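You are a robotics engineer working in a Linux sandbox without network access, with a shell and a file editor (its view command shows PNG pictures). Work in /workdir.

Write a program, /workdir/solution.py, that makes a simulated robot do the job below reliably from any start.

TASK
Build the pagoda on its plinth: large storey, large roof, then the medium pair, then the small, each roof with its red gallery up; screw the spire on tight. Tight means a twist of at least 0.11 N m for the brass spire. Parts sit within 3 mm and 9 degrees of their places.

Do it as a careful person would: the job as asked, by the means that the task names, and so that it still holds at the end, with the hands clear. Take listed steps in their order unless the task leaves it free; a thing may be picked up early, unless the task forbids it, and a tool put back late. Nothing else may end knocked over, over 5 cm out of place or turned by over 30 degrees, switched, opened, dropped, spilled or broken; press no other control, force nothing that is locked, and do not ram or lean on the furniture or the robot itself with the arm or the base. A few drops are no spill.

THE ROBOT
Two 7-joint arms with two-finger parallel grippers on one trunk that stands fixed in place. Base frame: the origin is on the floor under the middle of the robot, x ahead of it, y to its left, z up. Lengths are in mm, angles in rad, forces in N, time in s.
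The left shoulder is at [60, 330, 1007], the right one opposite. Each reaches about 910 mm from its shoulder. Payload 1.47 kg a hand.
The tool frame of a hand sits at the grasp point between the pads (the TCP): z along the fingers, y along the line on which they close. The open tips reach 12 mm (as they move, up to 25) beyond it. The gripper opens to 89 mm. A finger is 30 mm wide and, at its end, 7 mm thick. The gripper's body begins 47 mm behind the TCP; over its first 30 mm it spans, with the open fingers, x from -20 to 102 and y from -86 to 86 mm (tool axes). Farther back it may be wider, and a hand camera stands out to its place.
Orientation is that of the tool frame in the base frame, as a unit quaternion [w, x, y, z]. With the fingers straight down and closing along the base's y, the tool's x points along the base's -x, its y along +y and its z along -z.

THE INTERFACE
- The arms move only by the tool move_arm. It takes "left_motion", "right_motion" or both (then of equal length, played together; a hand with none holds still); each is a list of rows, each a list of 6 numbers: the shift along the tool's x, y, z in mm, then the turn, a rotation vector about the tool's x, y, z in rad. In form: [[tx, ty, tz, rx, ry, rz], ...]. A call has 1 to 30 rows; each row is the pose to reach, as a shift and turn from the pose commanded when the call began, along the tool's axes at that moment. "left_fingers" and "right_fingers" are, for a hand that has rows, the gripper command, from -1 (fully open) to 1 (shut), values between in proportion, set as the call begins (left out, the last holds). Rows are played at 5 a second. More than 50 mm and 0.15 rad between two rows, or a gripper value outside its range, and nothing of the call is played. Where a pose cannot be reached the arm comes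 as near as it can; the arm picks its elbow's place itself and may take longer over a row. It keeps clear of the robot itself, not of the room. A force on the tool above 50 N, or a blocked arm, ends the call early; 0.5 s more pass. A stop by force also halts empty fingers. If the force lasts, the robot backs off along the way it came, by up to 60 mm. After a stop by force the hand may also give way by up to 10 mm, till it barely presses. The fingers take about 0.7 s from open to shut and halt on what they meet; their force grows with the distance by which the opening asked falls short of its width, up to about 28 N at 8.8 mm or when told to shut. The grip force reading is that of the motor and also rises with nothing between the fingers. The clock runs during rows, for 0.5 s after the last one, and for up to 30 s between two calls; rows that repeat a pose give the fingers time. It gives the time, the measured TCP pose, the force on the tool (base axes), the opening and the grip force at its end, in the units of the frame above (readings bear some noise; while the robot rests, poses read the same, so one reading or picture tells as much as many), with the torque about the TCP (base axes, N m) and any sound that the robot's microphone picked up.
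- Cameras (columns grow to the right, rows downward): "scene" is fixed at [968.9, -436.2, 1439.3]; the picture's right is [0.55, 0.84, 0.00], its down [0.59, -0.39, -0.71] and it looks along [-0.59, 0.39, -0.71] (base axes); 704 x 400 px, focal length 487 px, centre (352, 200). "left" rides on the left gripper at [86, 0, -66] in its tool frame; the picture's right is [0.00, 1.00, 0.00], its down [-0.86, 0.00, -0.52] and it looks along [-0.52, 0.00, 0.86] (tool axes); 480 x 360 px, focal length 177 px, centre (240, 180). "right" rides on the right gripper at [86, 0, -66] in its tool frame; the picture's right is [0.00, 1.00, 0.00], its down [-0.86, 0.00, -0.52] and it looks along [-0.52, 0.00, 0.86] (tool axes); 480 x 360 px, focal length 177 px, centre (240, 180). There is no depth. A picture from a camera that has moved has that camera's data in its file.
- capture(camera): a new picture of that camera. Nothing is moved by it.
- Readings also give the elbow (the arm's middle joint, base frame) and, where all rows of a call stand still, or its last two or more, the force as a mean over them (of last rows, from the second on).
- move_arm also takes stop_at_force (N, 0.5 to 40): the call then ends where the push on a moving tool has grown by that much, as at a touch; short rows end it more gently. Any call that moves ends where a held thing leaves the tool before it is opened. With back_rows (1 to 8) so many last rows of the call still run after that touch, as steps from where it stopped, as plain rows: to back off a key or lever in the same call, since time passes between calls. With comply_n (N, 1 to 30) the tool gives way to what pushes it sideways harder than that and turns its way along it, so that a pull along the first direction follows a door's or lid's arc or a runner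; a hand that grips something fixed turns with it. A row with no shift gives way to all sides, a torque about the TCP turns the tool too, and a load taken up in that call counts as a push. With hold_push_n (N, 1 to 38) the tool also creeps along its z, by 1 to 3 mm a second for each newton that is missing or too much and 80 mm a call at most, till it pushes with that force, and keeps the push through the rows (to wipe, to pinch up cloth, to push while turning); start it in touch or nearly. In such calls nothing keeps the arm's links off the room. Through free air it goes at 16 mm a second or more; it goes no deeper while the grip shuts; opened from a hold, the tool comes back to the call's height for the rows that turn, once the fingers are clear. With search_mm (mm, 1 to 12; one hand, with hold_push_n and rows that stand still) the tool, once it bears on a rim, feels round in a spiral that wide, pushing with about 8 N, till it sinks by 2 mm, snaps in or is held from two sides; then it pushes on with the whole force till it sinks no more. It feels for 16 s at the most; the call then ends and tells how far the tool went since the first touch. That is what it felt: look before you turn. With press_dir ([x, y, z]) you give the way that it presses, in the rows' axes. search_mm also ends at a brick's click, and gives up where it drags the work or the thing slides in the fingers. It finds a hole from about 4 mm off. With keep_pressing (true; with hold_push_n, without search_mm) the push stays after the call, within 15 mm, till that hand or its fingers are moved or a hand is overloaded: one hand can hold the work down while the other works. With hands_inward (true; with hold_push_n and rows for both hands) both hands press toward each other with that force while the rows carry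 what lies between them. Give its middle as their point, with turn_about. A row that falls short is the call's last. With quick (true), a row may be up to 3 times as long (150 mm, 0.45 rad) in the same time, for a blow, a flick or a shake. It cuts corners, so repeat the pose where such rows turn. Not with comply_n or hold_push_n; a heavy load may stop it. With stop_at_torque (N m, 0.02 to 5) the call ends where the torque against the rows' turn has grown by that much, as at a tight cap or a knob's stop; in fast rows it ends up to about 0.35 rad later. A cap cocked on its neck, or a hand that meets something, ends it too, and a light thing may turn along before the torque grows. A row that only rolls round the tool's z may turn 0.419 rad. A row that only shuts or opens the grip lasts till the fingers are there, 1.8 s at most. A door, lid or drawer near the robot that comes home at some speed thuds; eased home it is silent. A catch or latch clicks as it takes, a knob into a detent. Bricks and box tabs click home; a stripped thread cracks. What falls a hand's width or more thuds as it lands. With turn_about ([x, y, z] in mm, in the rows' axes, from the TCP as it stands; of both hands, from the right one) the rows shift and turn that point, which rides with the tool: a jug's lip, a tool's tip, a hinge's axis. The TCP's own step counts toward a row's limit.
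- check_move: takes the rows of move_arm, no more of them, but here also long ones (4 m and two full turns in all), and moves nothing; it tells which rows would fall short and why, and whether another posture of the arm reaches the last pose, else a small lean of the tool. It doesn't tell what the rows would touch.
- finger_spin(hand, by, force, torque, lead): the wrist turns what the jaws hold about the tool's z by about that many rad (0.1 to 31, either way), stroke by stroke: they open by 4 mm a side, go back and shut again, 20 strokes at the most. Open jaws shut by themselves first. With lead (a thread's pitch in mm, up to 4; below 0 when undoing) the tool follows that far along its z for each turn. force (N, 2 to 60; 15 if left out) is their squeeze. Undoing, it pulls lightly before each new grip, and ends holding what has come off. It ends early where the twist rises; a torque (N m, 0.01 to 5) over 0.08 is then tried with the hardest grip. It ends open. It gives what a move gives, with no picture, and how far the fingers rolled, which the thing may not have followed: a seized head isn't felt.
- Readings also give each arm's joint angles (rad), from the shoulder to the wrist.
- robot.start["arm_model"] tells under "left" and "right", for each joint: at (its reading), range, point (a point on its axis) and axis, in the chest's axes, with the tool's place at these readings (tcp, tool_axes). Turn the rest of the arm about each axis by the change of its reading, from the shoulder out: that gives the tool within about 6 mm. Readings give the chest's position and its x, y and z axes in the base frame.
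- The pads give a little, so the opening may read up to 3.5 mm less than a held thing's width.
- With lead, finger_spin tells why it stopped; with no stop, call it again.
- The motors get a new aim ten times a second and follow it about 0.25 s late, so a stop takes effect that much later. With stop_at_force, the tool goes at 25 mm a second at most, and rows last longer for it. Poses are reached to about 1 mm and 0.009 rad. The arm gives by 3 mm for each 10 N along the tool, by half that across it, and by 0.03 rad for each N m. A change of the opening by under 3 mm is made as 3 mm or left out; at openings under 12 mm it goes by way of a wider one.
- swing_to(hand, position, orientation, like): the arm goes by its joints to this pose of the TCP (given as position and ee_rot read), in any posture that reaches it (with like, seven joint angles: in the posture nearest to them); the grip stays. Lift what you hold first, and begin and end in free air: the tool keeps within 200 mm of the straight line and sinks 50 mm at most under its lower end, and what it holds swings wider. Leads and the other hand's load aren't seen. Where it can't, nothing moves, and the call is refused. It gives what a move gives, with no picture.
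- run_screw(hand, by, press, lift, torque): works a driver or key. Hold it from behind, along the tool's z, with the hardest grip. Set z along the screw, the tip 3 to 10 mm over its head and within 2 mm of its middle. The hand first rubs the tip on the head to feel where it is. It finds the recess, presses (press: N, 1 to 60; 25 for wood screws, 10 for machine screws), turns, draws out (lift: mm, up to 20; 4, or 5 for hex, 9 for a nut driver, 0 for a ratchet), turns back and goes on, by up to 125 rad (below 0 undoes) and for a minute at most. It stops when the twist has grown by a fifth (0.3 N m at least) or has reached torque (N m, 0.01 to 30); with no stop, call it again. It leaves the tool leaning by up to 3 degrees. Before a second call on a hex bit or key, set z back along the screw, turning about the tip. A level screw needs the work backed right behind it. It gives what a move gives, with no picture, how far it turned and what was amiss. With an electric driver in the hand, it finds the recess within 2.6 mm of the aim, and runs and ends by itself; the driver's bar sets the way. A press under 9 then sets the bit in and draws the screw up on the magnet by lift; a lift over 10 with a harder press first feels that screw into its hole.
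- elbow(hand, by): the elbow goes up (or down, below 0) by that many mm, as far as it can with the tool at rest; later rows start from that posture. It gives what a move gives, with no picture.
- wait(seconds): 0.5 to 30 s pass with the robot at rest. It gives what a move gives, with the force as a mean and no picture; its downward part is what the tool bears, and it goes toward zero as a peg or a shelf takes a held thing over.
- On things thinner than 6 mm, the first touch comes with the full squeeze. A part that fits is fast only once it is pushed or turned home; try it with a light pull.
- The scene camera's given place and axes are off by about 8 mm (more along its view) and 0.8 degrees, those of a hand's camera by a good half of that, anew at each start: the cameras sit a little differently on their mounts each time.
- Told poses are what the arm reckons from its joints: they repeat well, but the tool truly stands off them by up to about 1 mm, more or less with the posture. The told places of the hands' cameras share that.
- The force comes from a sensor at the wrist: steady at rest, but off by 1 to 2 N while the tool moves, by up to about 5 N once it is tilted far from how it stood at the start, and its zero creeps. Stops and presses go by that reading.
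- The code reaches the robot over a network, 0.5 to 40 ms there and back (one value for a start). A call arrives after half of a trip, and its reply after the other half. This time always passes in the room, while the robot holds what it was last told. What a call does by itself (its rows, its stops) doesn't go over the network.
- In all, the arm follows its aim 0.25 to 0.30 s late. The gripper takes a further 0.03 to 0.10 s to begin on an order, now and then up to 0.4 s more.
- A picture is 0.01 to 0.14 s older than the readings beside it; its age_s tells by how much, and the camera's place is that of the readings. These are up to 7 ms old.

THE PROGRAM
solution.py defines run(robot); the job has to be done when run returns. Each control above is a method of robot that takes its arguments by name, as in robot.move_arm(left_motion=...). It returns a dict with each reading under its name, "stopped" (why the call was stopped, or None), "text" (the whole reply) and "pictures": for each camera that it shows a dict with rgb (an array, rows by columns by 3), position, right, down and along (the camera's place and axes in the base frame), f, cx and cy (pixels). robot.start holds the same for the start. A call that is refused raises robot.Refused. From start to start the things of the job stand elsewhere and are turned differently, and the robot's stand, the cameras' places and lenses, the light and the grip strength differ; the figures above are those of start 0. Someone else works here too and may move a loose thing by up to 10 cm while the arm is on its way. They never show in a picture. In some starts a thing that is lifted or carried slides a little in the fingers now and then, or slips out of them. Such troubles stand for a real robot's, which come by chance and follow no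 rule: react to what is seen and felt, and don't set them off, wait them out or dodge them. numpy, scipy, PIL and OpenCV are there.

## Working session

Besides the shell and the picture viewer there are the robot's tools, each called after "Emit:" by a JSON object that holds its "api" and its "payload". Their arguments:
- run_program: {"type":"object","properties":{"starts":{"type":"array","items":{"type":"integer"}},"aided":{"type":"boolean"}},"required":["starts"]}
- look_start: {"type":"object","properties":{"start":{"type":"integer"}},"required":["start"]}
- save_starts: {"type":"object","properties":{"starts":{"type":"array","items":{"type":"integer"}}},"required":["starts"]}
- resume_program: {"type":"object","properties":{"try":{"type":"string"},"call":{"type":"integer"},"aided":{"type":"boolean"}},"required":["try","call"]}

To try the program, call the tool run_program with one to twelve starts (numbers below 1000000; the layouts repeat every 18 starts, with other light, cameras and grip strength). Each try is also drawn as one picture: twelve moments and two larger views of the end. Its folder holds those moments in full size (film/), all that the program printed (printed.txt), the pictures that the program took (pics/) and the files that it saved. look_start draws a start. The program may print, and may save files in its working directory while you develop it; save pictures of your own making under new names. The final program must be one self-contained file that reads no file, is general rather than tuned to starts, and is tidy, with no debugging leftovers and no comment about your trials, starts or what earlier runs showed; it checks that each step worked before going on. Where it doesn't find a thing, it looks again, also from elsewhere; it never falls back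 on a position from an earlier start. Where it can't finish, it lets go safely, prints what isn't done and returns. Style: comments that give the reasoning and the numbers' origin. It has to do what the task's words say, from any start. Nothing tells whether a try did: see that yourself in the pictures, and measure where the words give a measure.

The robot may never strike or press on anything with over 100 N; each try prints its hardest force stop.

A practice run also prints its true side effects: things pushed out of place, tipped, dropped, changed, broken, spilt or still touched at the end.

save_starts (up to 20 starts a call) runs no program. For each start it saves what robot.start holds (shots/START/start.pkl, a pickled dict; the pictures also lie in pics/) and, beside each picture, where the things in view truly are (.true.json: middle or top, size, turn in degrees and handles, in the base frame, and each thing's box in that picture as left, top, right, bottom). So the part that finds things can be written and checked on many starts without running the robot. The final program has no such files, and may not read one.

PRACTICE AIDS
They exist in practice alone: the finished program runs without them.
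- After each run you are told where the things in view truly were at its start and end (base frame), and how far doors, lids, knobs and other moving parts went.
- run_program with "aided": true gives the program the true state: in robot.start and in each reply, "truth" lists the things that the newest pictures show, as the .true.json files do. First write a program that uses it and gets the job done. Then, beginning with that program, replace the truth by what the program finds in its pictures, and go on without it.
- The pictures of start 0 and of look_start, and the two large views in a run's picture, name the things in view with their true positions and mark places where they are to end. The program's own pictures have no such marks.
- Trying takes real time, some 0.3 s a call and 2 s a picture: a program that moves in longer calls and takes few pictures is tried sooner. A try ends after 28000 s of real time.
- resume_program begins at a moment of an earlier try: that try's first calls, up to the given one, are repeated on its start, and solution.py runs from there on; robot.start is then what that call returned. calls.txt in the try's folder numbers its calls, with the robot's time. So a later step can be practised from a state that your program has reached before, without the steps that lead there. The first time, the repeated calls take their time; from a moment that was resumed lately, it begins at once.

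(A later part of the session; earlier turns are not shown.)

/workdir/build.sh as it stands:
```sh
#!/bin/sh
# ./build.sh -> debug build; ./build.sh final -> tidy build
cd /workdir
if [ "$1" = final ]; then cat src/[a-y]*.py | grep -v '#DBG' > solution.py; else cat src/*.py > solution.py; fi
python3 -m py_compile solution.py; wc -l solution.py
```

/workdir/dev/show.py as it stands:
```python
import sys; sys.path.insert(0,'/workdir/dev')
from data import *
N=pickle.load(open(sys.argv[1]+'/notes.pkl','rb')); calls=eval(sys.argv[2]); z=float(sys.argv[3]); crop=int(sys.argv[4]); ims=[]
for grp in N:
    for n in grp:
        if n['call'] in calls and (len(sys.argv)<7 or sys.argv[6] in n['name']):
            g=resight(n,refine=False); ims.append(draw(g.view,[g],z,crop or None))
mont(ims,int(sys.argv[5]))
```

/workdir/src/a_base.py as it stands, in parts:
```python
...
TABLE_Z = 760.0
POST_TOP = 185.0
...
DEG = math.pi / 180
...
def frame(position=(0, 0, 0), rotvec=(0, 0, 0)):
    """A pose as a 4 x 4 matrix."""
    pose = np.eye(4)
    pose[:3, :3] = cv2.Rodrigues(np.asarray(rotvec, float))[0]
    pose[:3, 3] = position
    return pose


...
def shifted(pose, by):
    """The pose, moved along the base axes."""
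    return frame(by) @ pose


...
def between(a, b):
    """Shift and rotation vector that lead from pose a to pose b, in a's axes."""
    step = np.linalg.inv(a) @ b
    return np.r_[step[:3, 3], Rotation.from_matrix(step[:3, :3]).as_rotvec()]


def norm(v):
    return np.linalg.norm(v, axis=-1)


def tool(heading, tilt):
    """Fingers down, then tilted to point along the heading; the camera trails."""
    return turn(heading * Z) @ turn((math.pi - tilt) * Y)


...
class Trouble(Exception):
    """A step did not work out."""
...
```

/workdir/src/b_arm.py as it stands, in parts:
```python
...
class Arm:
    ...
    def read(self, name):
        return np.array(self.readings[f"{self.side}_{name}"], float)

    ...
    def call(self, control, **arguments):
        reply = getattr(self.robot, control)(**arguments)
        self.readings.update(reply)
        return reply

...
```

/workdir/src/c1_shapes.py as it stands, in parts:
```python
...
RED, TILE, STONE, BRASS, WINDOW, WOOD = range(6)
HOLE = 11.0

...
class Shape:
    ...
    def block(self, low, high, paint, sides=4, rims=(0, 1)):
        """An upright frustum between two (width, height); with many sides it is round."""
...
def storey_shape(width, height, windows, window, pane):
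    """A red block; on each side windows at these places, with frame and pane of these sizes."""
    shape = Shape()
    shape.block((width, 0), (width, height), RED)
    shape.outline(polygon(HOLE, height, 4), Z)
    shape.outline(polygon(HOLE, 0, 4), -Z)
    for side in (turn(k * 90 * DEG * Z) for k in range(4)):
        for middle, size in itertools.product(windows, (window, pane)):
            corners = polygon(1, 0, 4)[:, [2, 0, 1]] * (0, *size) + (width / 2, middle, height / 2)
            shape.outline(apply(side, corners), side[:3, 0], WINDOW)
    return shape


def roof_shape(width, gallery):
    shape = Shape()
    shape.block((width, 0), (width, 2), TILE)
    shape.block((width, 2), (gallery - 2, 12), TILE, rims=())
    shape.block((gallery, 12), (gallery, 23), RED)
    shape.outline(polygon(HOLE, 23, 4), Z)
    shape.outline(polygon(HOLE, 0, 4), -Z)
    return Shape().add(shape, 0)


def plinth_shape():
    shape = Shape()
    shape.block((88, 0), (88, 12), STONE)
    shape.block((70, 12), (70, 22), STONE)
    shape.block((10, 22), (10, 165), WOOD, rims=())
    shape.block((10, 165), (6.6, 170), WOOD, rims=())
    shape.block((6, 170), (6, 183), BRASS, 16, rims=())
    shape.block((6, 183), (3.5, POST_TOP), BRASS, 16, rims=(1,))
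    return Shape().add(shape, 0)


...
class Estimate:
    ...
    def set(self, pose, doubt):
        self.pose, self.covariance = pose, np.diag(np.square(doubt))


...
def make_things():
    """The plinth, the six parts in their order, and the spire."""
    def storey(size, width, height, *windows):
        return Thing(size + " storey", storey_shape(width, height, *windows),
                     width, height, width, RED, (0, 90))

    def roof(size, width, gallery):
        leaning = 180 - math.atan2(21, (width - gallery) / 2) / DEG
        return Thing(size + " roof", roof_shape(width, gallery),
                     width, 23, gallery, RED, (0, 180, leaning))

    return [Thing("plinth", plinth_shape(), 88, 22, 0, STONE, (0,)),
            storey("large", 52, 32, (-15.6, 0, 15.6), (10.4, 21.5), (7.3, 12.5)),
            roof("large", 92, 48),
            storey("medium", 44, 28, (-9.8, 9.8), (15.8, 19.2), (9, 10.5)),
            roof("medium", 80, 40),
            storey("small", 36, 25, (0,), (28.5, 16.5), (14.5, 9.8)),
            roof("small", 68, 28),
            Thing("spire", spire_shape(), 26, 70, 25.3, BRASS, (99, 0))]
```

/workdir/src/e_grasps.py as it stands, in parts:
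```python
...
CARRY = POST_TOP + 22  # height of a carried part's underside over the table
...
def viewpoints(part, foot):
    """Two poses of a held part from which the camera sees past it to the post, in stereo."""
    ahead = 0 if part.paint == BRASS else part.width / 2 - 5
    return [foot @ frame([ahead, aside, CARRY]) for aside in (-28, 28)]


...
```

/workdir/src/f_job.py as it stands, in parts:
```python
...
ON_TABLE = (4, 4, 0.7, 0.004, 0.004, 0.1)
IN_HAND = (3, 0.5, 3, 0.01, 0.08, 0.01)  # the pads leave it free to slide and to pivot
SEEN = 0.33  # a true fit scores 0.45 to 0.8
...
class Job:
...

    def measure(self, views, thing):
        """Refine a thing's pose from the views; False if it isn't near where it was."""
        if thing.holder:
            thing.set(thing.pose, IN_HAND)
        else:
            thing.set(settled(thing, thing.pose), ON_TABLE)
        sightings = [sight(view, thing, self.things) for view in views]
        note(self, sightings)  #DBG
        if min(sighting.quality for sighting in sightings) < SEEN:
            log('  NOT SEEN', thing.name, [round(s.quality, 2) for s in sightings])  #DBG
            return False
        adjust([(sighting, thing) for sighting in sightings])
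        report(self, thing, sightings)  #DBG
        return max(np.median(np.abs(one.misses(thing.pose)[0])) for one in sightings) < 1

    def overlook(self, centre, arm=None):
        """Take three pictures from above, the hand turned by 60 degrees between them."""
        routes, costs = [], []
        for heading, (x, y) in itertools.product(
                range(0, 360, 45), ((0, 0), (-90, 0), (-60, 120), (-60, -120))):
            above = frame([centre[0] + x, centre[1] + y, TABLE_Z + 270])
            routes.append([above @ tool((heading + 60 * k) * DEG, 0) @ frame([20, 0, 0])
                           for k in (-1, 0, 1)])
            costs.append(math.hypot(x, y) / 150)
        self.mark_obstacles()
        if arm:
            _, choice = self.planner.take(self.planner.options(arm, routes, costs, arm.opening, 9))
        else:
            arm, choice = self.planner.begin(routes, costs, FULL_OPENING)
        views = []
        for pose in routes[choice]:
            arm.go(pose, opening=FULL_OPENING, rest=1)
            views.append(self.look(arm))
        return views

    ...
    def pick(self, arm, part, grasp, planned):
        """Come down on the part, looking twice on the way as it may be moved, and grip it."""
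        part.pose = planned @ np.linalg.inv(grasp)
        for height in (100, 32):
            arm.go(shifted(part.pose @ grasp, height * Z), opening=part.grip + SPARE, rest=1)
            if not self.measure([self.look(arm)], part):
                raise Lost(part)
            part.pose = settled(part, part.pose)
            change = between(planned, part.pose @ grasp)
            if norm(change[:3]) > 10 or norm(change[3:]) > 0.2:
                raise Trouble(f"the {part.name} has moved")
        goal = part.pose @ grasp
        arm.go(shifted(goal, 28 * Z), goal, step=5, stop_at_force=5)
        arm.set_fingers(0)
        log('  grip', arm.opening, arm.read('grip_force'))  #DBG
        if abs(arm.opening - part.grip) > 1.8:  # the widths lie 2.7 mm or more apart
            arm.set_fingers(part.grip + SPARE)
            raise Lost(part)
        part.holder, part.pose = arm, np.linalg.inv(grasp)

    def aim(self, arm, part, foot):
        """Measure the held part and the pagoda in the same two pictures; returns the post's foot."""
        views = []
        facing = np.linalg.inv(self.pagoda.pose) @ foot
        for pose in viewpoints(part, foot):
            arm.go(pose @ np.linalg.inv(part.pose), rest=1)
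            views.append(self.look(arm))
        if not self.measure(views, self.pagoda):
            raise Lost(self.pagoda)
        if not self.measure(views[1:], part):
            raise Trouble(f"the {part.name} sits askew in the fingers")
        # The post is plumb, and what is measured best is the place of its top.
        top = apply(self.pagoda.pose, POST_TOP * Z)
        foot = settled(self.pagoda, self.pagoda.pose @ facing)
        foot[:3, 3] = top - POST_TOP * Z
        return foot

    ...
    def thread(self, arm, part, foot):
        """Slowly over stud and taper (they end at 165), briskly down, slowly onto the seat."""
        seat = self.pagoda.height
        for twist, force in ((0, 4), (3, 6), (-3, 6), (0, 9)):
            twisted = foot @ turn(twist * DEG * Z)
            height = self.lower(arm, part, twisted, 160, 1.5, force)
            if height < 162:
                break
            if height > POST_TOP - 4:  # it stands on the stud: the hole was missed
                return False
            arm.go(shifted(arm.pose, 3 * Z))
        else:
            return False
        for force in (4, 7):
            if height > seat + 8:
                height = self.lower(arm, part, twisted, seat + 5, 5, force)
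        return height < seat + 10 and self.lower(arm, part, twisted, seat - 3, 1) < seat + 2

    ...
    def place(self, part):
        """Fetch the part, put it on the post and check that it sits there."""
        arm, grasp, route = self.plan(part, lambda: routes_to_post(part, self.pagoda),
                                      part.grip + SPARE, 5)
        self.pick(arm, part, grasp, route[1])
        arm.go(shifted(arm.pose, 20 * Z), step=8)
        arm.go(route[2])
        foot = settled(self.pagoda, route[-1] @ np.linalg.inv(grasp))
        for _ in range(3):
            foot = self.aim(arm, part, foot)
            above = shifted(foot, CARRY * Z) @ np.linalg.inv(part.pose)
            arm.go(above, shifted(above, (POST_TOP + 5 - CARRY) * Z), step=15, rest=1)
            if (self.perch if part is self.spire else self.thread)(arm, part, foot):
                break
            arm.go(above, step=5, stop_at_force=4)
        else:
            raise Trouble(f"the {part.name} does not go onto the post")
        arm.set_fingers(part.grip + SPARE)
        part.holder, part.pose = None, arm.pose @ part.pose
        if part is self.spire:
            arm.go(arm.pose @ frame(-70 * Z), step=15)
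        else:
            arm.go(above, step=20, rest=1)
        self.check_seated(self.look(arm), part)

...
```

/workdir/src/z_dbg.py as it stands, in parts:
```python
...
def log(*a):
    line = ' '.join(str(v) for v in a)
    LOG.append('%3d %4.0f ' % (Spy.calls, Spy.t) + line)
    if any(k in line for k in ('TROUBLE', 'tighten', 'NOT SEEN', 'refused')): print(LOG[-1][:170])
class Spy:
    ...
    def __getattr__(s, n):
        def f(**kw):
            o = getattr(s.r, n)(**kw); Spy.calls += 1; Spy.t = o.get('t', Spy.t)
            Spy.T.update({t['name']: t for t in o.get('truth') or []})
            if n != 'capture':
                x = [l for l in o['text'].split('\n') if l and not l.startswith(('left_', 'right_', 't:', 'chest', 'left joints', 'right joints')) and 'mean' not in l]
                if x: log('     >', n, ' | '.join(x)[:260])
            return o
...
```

```bash
cd /workdir
python3 - <<'E'
def sub(p,*pairs):
    s=open(p).read()
    for a,b in pairs:
        assert a in s,a
        s=s.replace(a,b)
    open(p,'w').write(s)
open('dev/sub.py','w').write('''def sub(p,*pairs):
    p='/workdir/src/'+p; s=open(p).read()
    for a,b in pairs:
        assert s.count(a)==1,(s.count(a),a)
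        s=s.replace(a,b)
    open(p,'w').write(s)
def cut(p,a,b,new):
    p='/workdir/src/'+p; s=open(p).read(); i=s.index(a); j=s.index(b,i+1) if b else len(s)
    open(p,'w').write(s[:i]+new+s[j:])
''')
sub('src/c1_shapes.py',("HOLE = 11.0","HOLE = 10.3  # the post is 10 square\nBEVEL = 0.4  # rounded edges make a block look this much narrower"),
("shape.block((width, 0), (width, height), RED)","shape.block((width - BEVEL, BEVEL), (width - BEVEL, height), RED)"),
("+ (width / 2, middle, height / 2)","\n            corners += ((width - BEVEL) / 2, middle, height / 2)"),
("""    shape.block((width, 0), (width, 2), TILE)
    shape.block((width, 2), (gallery - 2, 12), TILE, rims=())
    shape.block((gallery, 12), (gallery, 23), RED)""","""    shape.block((width, 0), (width, 3), TILE)
    shape.block((width, 3), (gallery - 2, 12.2), TILE, rims=())
    shape.block((gallery - BEVEL, 12.2), (gallery - BEVEL / 2, 23), RED)"""),
("shape.block((88, 0), (88, 12), STONE)","shape.block((87.6, 0), (87.6, 12), STONE)"),("(70, 12), (70, 22)","(69.3, 12), (69.3, 22)"),
("(10, 165), WOOD","(10, 162), WOOD"),("(10, 165), (6.6, 170), WOOD, rims=()","(10, 162), (6.6, 172), WOOD, rims=(1,)"),("(6, 170), (6, 183)","(6, 172), (6, 183)"),
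("(10.4, 21.5), (7.3, 12.5)","(10.5, 21.3), (6.8, 12)"),("(-9.8, 9.8), (15.8, 19.2), (9, 10.5)","(-9.9, 9.9), (15.5, 18.8), (8.7, 10.5)"),("(28.5, 16.5), (14.5, 9.8)","(28.7, 16.4), (14.3, 9.4)"))
sub('src/e_grasps.py',("""    ahead = 0 if part.paint == BRASS else part.width / 2 - 5
    return [foot @ frame([ahead, aside, CARRY]) for aside in (-28, 28)]""","""    ahead, height = (-60, CARRY - 8) if part.paint == BRASS else (part.width / 2 - 5, CARRY)
    return [foot @ frame([ahead, aside, height]) for aside in (-28, 28)]"""))
sub('src/f_job.py',("""            above = frame([centre[0] + x, centre[1] + y, TABLE_Z + 270])
            routes.append([above @ tool((heading + 60 * k) * DEG, 0) @ frame([20, 0, 0])
                           for k in (-1, 0, 1)])""","""            above = frame([centre[0] + x, centre[1] + y, TABLE_Z + 270], heading * DEG * Z)
            routes.append([above @ frame([0, -40, 0]) @ tool(-55 * DEG, 0),
                           above @ frame([-50, 0, 0]) @ tool(0, 25 * DEG),
                           above @ frame([0, 40, 0]) @ tool(55 * DEG, 0)])"""),
("IN_HAND = (3, 0.5, 3, 0.01, 0.08, 0.01)","IN_HAND = (3, 1, 3, 0.003, 0.08, 0.003)"),
("""        part.holder, part.pose = arm, np.linalg.inv(grasp)
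""","""        log('  off', between(goal, arm.pose) * [1, 1, 1, 57, 57, 57])  #DBG
        pivot = between(goal, arm.pose) * (1, 0, 1, 0, 1, 0)  # the pads square the rest
        part.holder, part.pose = arm, np.linalg.inv(grasp @ frame(pivot[:3], pivot[3:]))
"""),
("""        if not self.measure(views[1:], part):
            raise Trouble(f"the {part.name} sits askew in the fingers")
""","""        gripped = part.pose
        if not self.measure(views[1:], part):
            raise Trouble(f"the {part.name} sits askew in the fingers")
        if norm(between(gripped, part.pose)[3:]) < 1.2 * DEG:  # then it has not pivoted at all
            part.pose = gripped
            self.measure(views[1:], part, (3, 1, 3, 0.003, 0.003, 0.003))
"""),
("def measure(self, views, thing):","def measure(self, views, thing, doubt=IN_HAND):"),("thing.set(thing.pose, IN_HAND)","thing.set(thing.pose, doubt)"),
("""            if (self.perch if""","""            log('  over', between(shifted(above, (POST_TOP + 5 - CARRY) * Z), arm.pose) * [1, 1, 1, 57, 57, 57], arm.read('contact_force')); p0 = arm.pose; arm.call('wait', seconds=0.5); log('  creep', between(p0, arm.pose) * [1, 1, 1, 57, 57, 57], arm.read('contact_force'))  #DBG
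            if (self.perch if"""),
("twisted, 160, 1.5, force)\n            if height < 162","twisted, 157, 1.5, force)\n            if height < 159"),("(they end at 165)","(they end at 162)"))
sub('src/z_dbg.py',("and 'mean' not in l]","and 'mean' not in l and 'as much as was asked' not in l]"))
E
sed -i 's/(stopped or .."*)\[:70\]/"STOP" if stopped else ""/' src/f_job.py; ./build.sh
```

```text
1365 solution.py
```

Emit:
{"api": "run_program", "payload": {"starts": [3,1,2,4], "aided": true}}

```text
start 3: the program ran to its end; ended at 157 s after 96 calls; force stops 0; side effects: none; picture: runs/015_start3/film.png
truly, at the start (base frame, mm): pagoda plinth middle [582.0, -12.0, 853.0], turned -95.0 degrees; large pagoda storey middle [460.0, -108.0, 776.0], turned -98.0 degrees; large pagoda roof middle [543.0, 121.0, 772.0], turned 21.0 degrees; medium pagoda storey middle [486.0, 229.0, 774.0], turned -91.0 degrees; medium pagoda roof middle [562.0, -178.0, 772.0], turned 103.0 degrees; small pagoda storey middle [437.0, -197.0, 772.0], turned -30.0 degrees; small pagoda roof middle [471.0, -6.0, 772.0], turned -92.0 degrees; brass spire middle [558.0, 236.0, 769.0], turned -148.0 degrees; cassette middle [690.0, -210.0, 764.0], turned -82.0 degrees; new paperback middle [708.0, 92.0, 782.0], turned -97.0 degrees; cassette middle [695.0, -80.0, 764.0], turned -100.0 degrees; paperback book middle [705.0, 90.0, 768.0], turned -84.0 degrees; recipe card middle [695.0, 260.0, 761.0], turned -86.0 degrees; eject key middle [721.0, -434.0, 905.0], slid to -0.0 (shut 0.0, open 8.0); right bench drawer middle [589.0, 85.0, 645.0], slid to 0.0 (shut 0.0, open 320.0); cassette middle [780.0, -205.0, 764.0], turned -95.0 degrees
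truly, at the end (base frame, mm): pagoda plinth middle [582.0, -12.0, 853.0], turned -95.0 degrees; large pagoda storey middle [583.0, -12.0, 798.0], turned -95.0 degrees; large pagoda roof middle [583.0, -12.0, 825.0], turned -5.0 degrees; medium pagoda storey middle [486.0, 229.0, 774.0], turned -91.0 degrees; medium pagoda roof middle [562.0, -178.0, 772.0], turned 103.0 degrees; small pagoda storey middle [437.0, -197.0, 772.0], turned -30.0 degrees; small pagoda roof middle [471.0, -6.0, 772.0], turned -92.0 degrees; brass spire middle [558.0, 236.0, 769.0], turned -148.0 degrees; recipe card middle [695.0, 260.0, 761.0], turned -86.0 degrees; recipe card middle [795.0, 275.0, 761.0], turned -93.0 degrees; sponge middle [880.0, 410.0, 776.0]; handkerchief middle [785.0, 684.0, 779.0], its own corners [[660.0, 809.0, 779.0], [663.0, 560.0, 780.0], [911.0, 565.0, 779.0], [910.0, 807.0, 781.0]], 100% lying open; new paperback middle [708.0, 92.0, 782.0], turned -97.0 degrees
truly, parts that move: eject key slides from 0 (shut) to 8 (open) mm: -0 at the start, -0 to -0 on the way, -0 at the end; right bench drawer slides from 0 (shut) to 320 (open) mm: 0 at the start, 0 to 0 on the way, 0 at the end; disc player open catch slides from 0 (shut) to 6 (open) mm: -0 at the start, -0 to -0 on the way, -0 at the end; disc player lid turns from 0 (shut) to 100 (open) degrees: 0.1 at the start, 0.1 to 0.1 on the way, 0.1 at the end; disc player play key slides from 0 (shut) to 2 (open) mm: -0 at the start, -0 to -0 on the way, -0 at the end; disc player skip key slides from 0 (shut) to 2 (open) mm: -0 at the start, -0 to -0 on the way, -0 at the end; radio volume dial turns from 0 (shut) to 270 (open) degrees: 0 at the start, 0 to 0 on the way, 0 at the end
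 58  102 TROUBLE the large roof is not where it should be
Not finished: the large roof is not to be found
calls 96 t 157.3 cpu 36

start 1: the program ran to its end; ended at 301 s after 191 calls; force stops 0; side effects: none; picture: runs/015_start1/film.png
truly, at the start (base frame, mm): pagoda plinth middle [682.0, -41.0, 853.0], turned -89.0 degrees; large pagoda storey middle [566.0, -204.0, 776.0], turned -93.0 degrees; large pagoda roof middle [671.0, 123.0, 772.0], turned -109.0 degrees; medium pagoda storey middle [654.0, 226.0, 774.0], turned 91.0 degrees; medium pagoda roof middle [668.0, -186.0, 772.0], turned -96.0 degrees; small pagoda storey middle [551.0, -277.0, 772.0], turned 83.0 degrees; small pagoda roof middle [560.0, -53.0, 772.0], turned -118.0 degrees; brass spire middle [551.0, 53.0, 769.0], turned 117.0 degrees
truly, at the end (base frame, mm): pagoda plinth middle [685.0, -41.0, 853.0], turned -86.0 degrees; large pagoda storey middle [685.0, -40.0, 798.0], turned -86.0 degrees; large pagoda roof middle [685.0, -40.0, 825.0], turned -87.0 degrees; medium pagoda storey middle [685.0, -40.0, 851.0], turned 3.0 degrees; medium pagoda roof middle [685.0, -40.0, 876.0], turned -86.0 degrees; small pagoda roof middle [685.0, -40.0, 924.0], turned -86.0 degrees; brass spire middle [685.0, -41.0, 975.0], turned 48.0 degrees
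truly, parts that move: right bench drawer slides from 0 (shut) to 320 (open) mm: 0 at the start, 0 to 0 on the way, 0 at the end; disc player open catch slides from 0 (shut) to 6 (open) mm: -0 at the start, -0 to -0 on the way, -0 at the end; disc player play key slides from 0 (shut) to 2 (open) mm: -0 at the start, -0 to -0 on the way, -0 at the end; eject key slides from 0 (shut) to 8 (open) mm: -0 at the start, -0 to -0 on the way, -0 at the end; radio play key slides from 0 (shut) to 2 (open) mm: -0 at the start, -0 to -0 on the way, -0 at the end; disc player skip key slides from 0 (shut) to 2 (open) mm: -0 at the start, -0 to -0 on the way, -0 at the end; disc player lid turns from 0 (shut) to 100 (open) degrees: 0.1 at the start, 0.1 to 0.1 on the way, 0.1 at the end; cassette tray slides from 0 (shut) to 86 (open) mm: 0.3 at the start, 0.3 to 0.3 on the way, 0.3 at the end
Not finished: no arm has a clear way
calls 191 t 300.8 cpu 30

start 2: the program ran to its end; ended at 470 s after 286 calls; force stops 0; side effects: none; picture: runs/015_start2/film.png
truly, at the start (base frame, mm): pagoda plinth middle [607.0, -115.0, 853.0], turned -172.0 degrees; large pagoda storey middle [585.0, -329.0, 776.0], turned 70.0 degrees; large pagoda roof middle [608.0, 164.0, 772.0], turned -57.0 degrees; medium pagoda storey middle [651.0, 0.0, 774.0], turned 102.0 degrees; medium pagoda roof middle [636.0, -225.0, 772.0], turned -92.0 degrees; small pagoda storey middle [539.0, -248.0, 772.0], turned 5.0 degrees; small pagoda roof middle [495.0, -159.0, 772.0], turned -87.0 degrees; brass spire middle [491.0, 138.0, 769.0], turned 53.0 degrees
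truly, at the end (base frame, mm): pagoda plinth middle [606.0, -117.0, 853.0], turned 137.0 degrees; large pagoda storey middle [606.0, -117.0, 798.0], turned 47.0 degrees; large pagoda roof middle [606.0, -117.0, 825.0], turned -133.0 degrees; medium pagoda storey middle [606.0, -117.0, 851.0], turned 48.0 degrees; medium pagoda roof middle [606.0, -117.0, 876.0], turned -133.0 degrees; small pagoda storey middle [606.0, -117.0, 900.0], turned -43.0 degrees; small pagoda roof middle [606.0, -117.0, 924.0], turned -133.0 degrees; brass spire middle [606.0, -117.0, 971.0], turned -28.0 degrees; cassette middle [745.0, -180.0, 764.0], turned -100.0 degrees; new paperback middle [758.0, -8.0, 782.0], turned -97.0 degrees; paperback book middle [755.0, -10.0, 768.0], turned -84.0 degrees; disc player play key middle [875.0, -165.0, 801.0], slid to -0.0 (shut 0.0, open 2.0); cassette middle [740.0, -310.0, 764.0], turned -82.0 degrees; disc player skip key middle [875.0, -194.0, 801.0], slid to -0.0 (shut 0.0, open 2.0); disc player open catch middle [900.0, -170.0, 807.0], slid to -0.0 (shut 0.0, open 6.0); cassette middle [830.0, -305.0, 764.0], turned -95.0 degrees
truly, parts that move: right bench drawer slides from 0 (shut) to 320 (open) mm: 0 at the start, 0 to 0 on the way, 0 at the end; disc player play key slides from 0 (shut) to 2 (open) mm: -0 at the start, -0 to -0 on the way, -0 at the end; disc player skip key slides from 0 (shut) to 2 (open) mm: -0 at the start, -0 to -0 on the way, -0 at the end; disc player open catch slides from 0 (shut) to 6 (open) mm: -0 at the start, -0 to -0 on the way, -0 at the end; eject key slides from 0 (shut) to 8 (open) mm: -0 at the start, -0 to -0 on the way, -0 at the end; radio rewind key slides from 0 (shut) to 2 (open) mm: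 -0 at the start, -0 to -0 on the way, -0 at the end; cassette tray slides from 0 (shut) to 86 (open) mm: 0.3 at the start, 0.3 to 0.3 on the way, 0.3 at the end; radio volume dial turns from 0 (shut) to 270 (open) degrees: 0 at the start, 0 to 0 on the way, 0 at the end
261  440   tighten 24.8 [ 0.07  0.06  0.1  -0.02  0.03  0.06  0.02  0.03] [ 0.45 -1.37 -0.09]
273  455   tighten 24.8 [ 0.02  0.08  0.02  0.05 -0.01  0.03  0.07  0.05] [-1.26 -2.05  0.12]
283  467   tighten 24.8 [0.06 0.01 0.05 0.1  0.23 0.21] [-0.28  0.01  0.1 ]
calls 286 t 469.8 cpu 39

start 4: the program did not end by itself; ended at 18553 s after 16927 calls; force stops 0; side effects: none; picture: runs/015_start4/film.png
truly, at the start (base frame, mm): pagoda plinth middle [660.0, 0.0, 853.0], turned -87.0 degrees; large pagoda storey middle [669.0, -211.0, 776.0], turned 4.0 degrees; large pagoda roof middle [650.0, 125.0, 772.0], turned -101.0 degrees; medium pagoda storey middle [624.0, 255.0, 774.0], turned -12.0 degrees; medium pagoda roof middle [668.0, -114.0, 772.0], turned 75.0 degrees; small pagoda storey middle [522.0, -156.0, 772.0], turned 96.0 degrees; small pagoda roof middle [533.0, 53.0, 772.0], turned 5.0 degrees; brass spire middle [559.0, 165.0, 769.0], turned -78.0 degrees
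truly, at the end (base frame, mm): pagoda plinth middle [662.0, 0.0, 853.0], turned -87.0 degrees; large pagoda roof middle [662.0, 0.0, 825.0], turned -88.0 degrees; medium pagoda roof middle [662.0, 0.0, 876.0], turned 93.0 degrees; small pagoda storey middle [662.0, 0.0, 900.0], turned 93.0 degrees; small pagoda roof middle [662.0, 0.0, 924.0], turned 4.0 degrees; brass spire middle [662.0, 0.0, 975.0], turned 39.0 degrees; new paperback middle [808.0, 92.0, 782.0], turned -97.0 degrees; paperback book middle [805.0, 90.0, 768.0], turned -84.0 degrees; recipe card middle [795.0, 260.0, 761.0], turned -86.0 degrees; cassette middle [795.0, -80.0, 764.0], turned -100.0 degrees; disc player play key middle [925.0, -65.0, 801.0], slid to -0.0 (shut 0.0, open 2.0); rubber stamp middle [950.0, 160.0, 799.0], turned -90.0 degrees
truly, parts that move: right bench drawer slides from 0 (shut) to 320 (open) mm: 0 at the start, 0 to 0 on the way, 0 at the end; disc player play key slides from 0 (shut) to 2 (open) mm: -0 at the start, -0 to -0 on the way, -0 at the end; disc player open catch slides from 0 (shut) to 6 (open) mm: -0 at the start, -0 to -0 on the way, -0 at the end; cassette tray slides from 0 (shut) to 86 (open) mm: 0.3 at the start, 0.3 to 0.3 on the way, 0.3 at the end; disc player skip key slides from 0 (shut) to 2 (open) mm: -0 at the start, -0 to -0 on the way, -0 at the end; disc player lid turns from 0 (shut) to 100 (open) degrees: 0.1 at the start, 0.1 to 0.1 on the way, 0.1 at the end; eject key slides from 0 (shut) to 8 (open) mm: -0 at the start, -0 to -0 on the way, -0 at the end
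0)]
16681 18246 TROUBLE the spire is not where it should be
16687 18256 TROUBLE no arm has a clear way
16696 18267   NOT SEEN spire [np.float64(0.0)]
16696 18267 TROUBLE the spire is not where it should be
16702 18276 TROUBLE no arm has a clear way
16710 18285   NOT SEEN spire [np.float64(0.0)]
16710 18285 TROUBLE the spire is not where it should be
16716 18296 TROUBLE no arm has a clear way
16720 18301 TROUBLE no arm has a clear way
16728 18312   NOT SEEN spire [np.float64(0.0)]
16728 18312 TROUBLE the spire is not where it should be
16734 18321 TROUBLE no arm has a clear way
16738 18325 TROUBLE no arm has a clear way
16742 18328 TROUBLE no arm has a clear way
16750 18339   NOT SEEN spire [np.float64(0.0)]
16750 18339 TROUBLE the spire is not where it should be
16757 18349 TROUBLE no arm has a clear way
16761 18352 TROUBLE no arm has a clear way
16765 18354 TROUBLE no arm has a clear way
16769 18358 TROUBLE no arm has a clear way
16773 18362 TROUBLE no arm has a clear way
16777 18365 TROUBLE no arm has a clear way
16782 18370 TROUBLE no arm has a clear way
16786 18374 TROUBLE no arm has a clear way
16790 18379 TROUBLE no arm has a clear way
16799 18389   NOT SEEN spire [np.float64(0.0)]
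16799 18389 TROUBLE the spire is not where it should be
16805 18399 TROUBLE no arm has a clear way
16813 18408   NOT SEEN spire [np.float64(0.0)]
16813 18408 TROUBLE the spire is not where it should be
16820 18420 TROUBLE no arm has a clear way
16824 18424 TROUBLE no arm has a clear way
16828 18428 TROUBLE no arm has a clear way
16832 18432 TROUBLE no arm has a clear way
16841 18441   NOT SEEN spire [np.float64(0.0)]
16841 18441 TROUBLE the spire is not where it should be
16847 18451 TROUBLE no arm has a clear way
16855 18460   NOT SEEN spire [np.float64(0.0)]
16855 18460 TROUBLE the spire is not where it should be
16862 18470 TROUBLE no arm has a clear way
16871 18481   NOT SEEN spire [np.float64(0.0)]
16871 18481 TROUBLE the spire is not where it should be
16878 18492 TROUBLE no arm has a clear way
16883 18499 TROUBLE no arm has a clear way
16892 18513   NOT SEEN spire [np.float64(0.0)]
16892 18513 TROUBLE the spire is not where it should be
16898 18521 TROUBLE no arm has a clear way
16906 18531   NOT SEEN spire [np.float64(0.0)]
16906 18531 TROUBLE the spire is not where it should be
16912 18540 TROUBLE no arm has a clear way
16916 18543 TROUBLE no arm has a clear way
16924 18551   NOT SEEN spire [np.float64(0.0)]
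16924 18551 TROUBLE the spire is not where it should be
```

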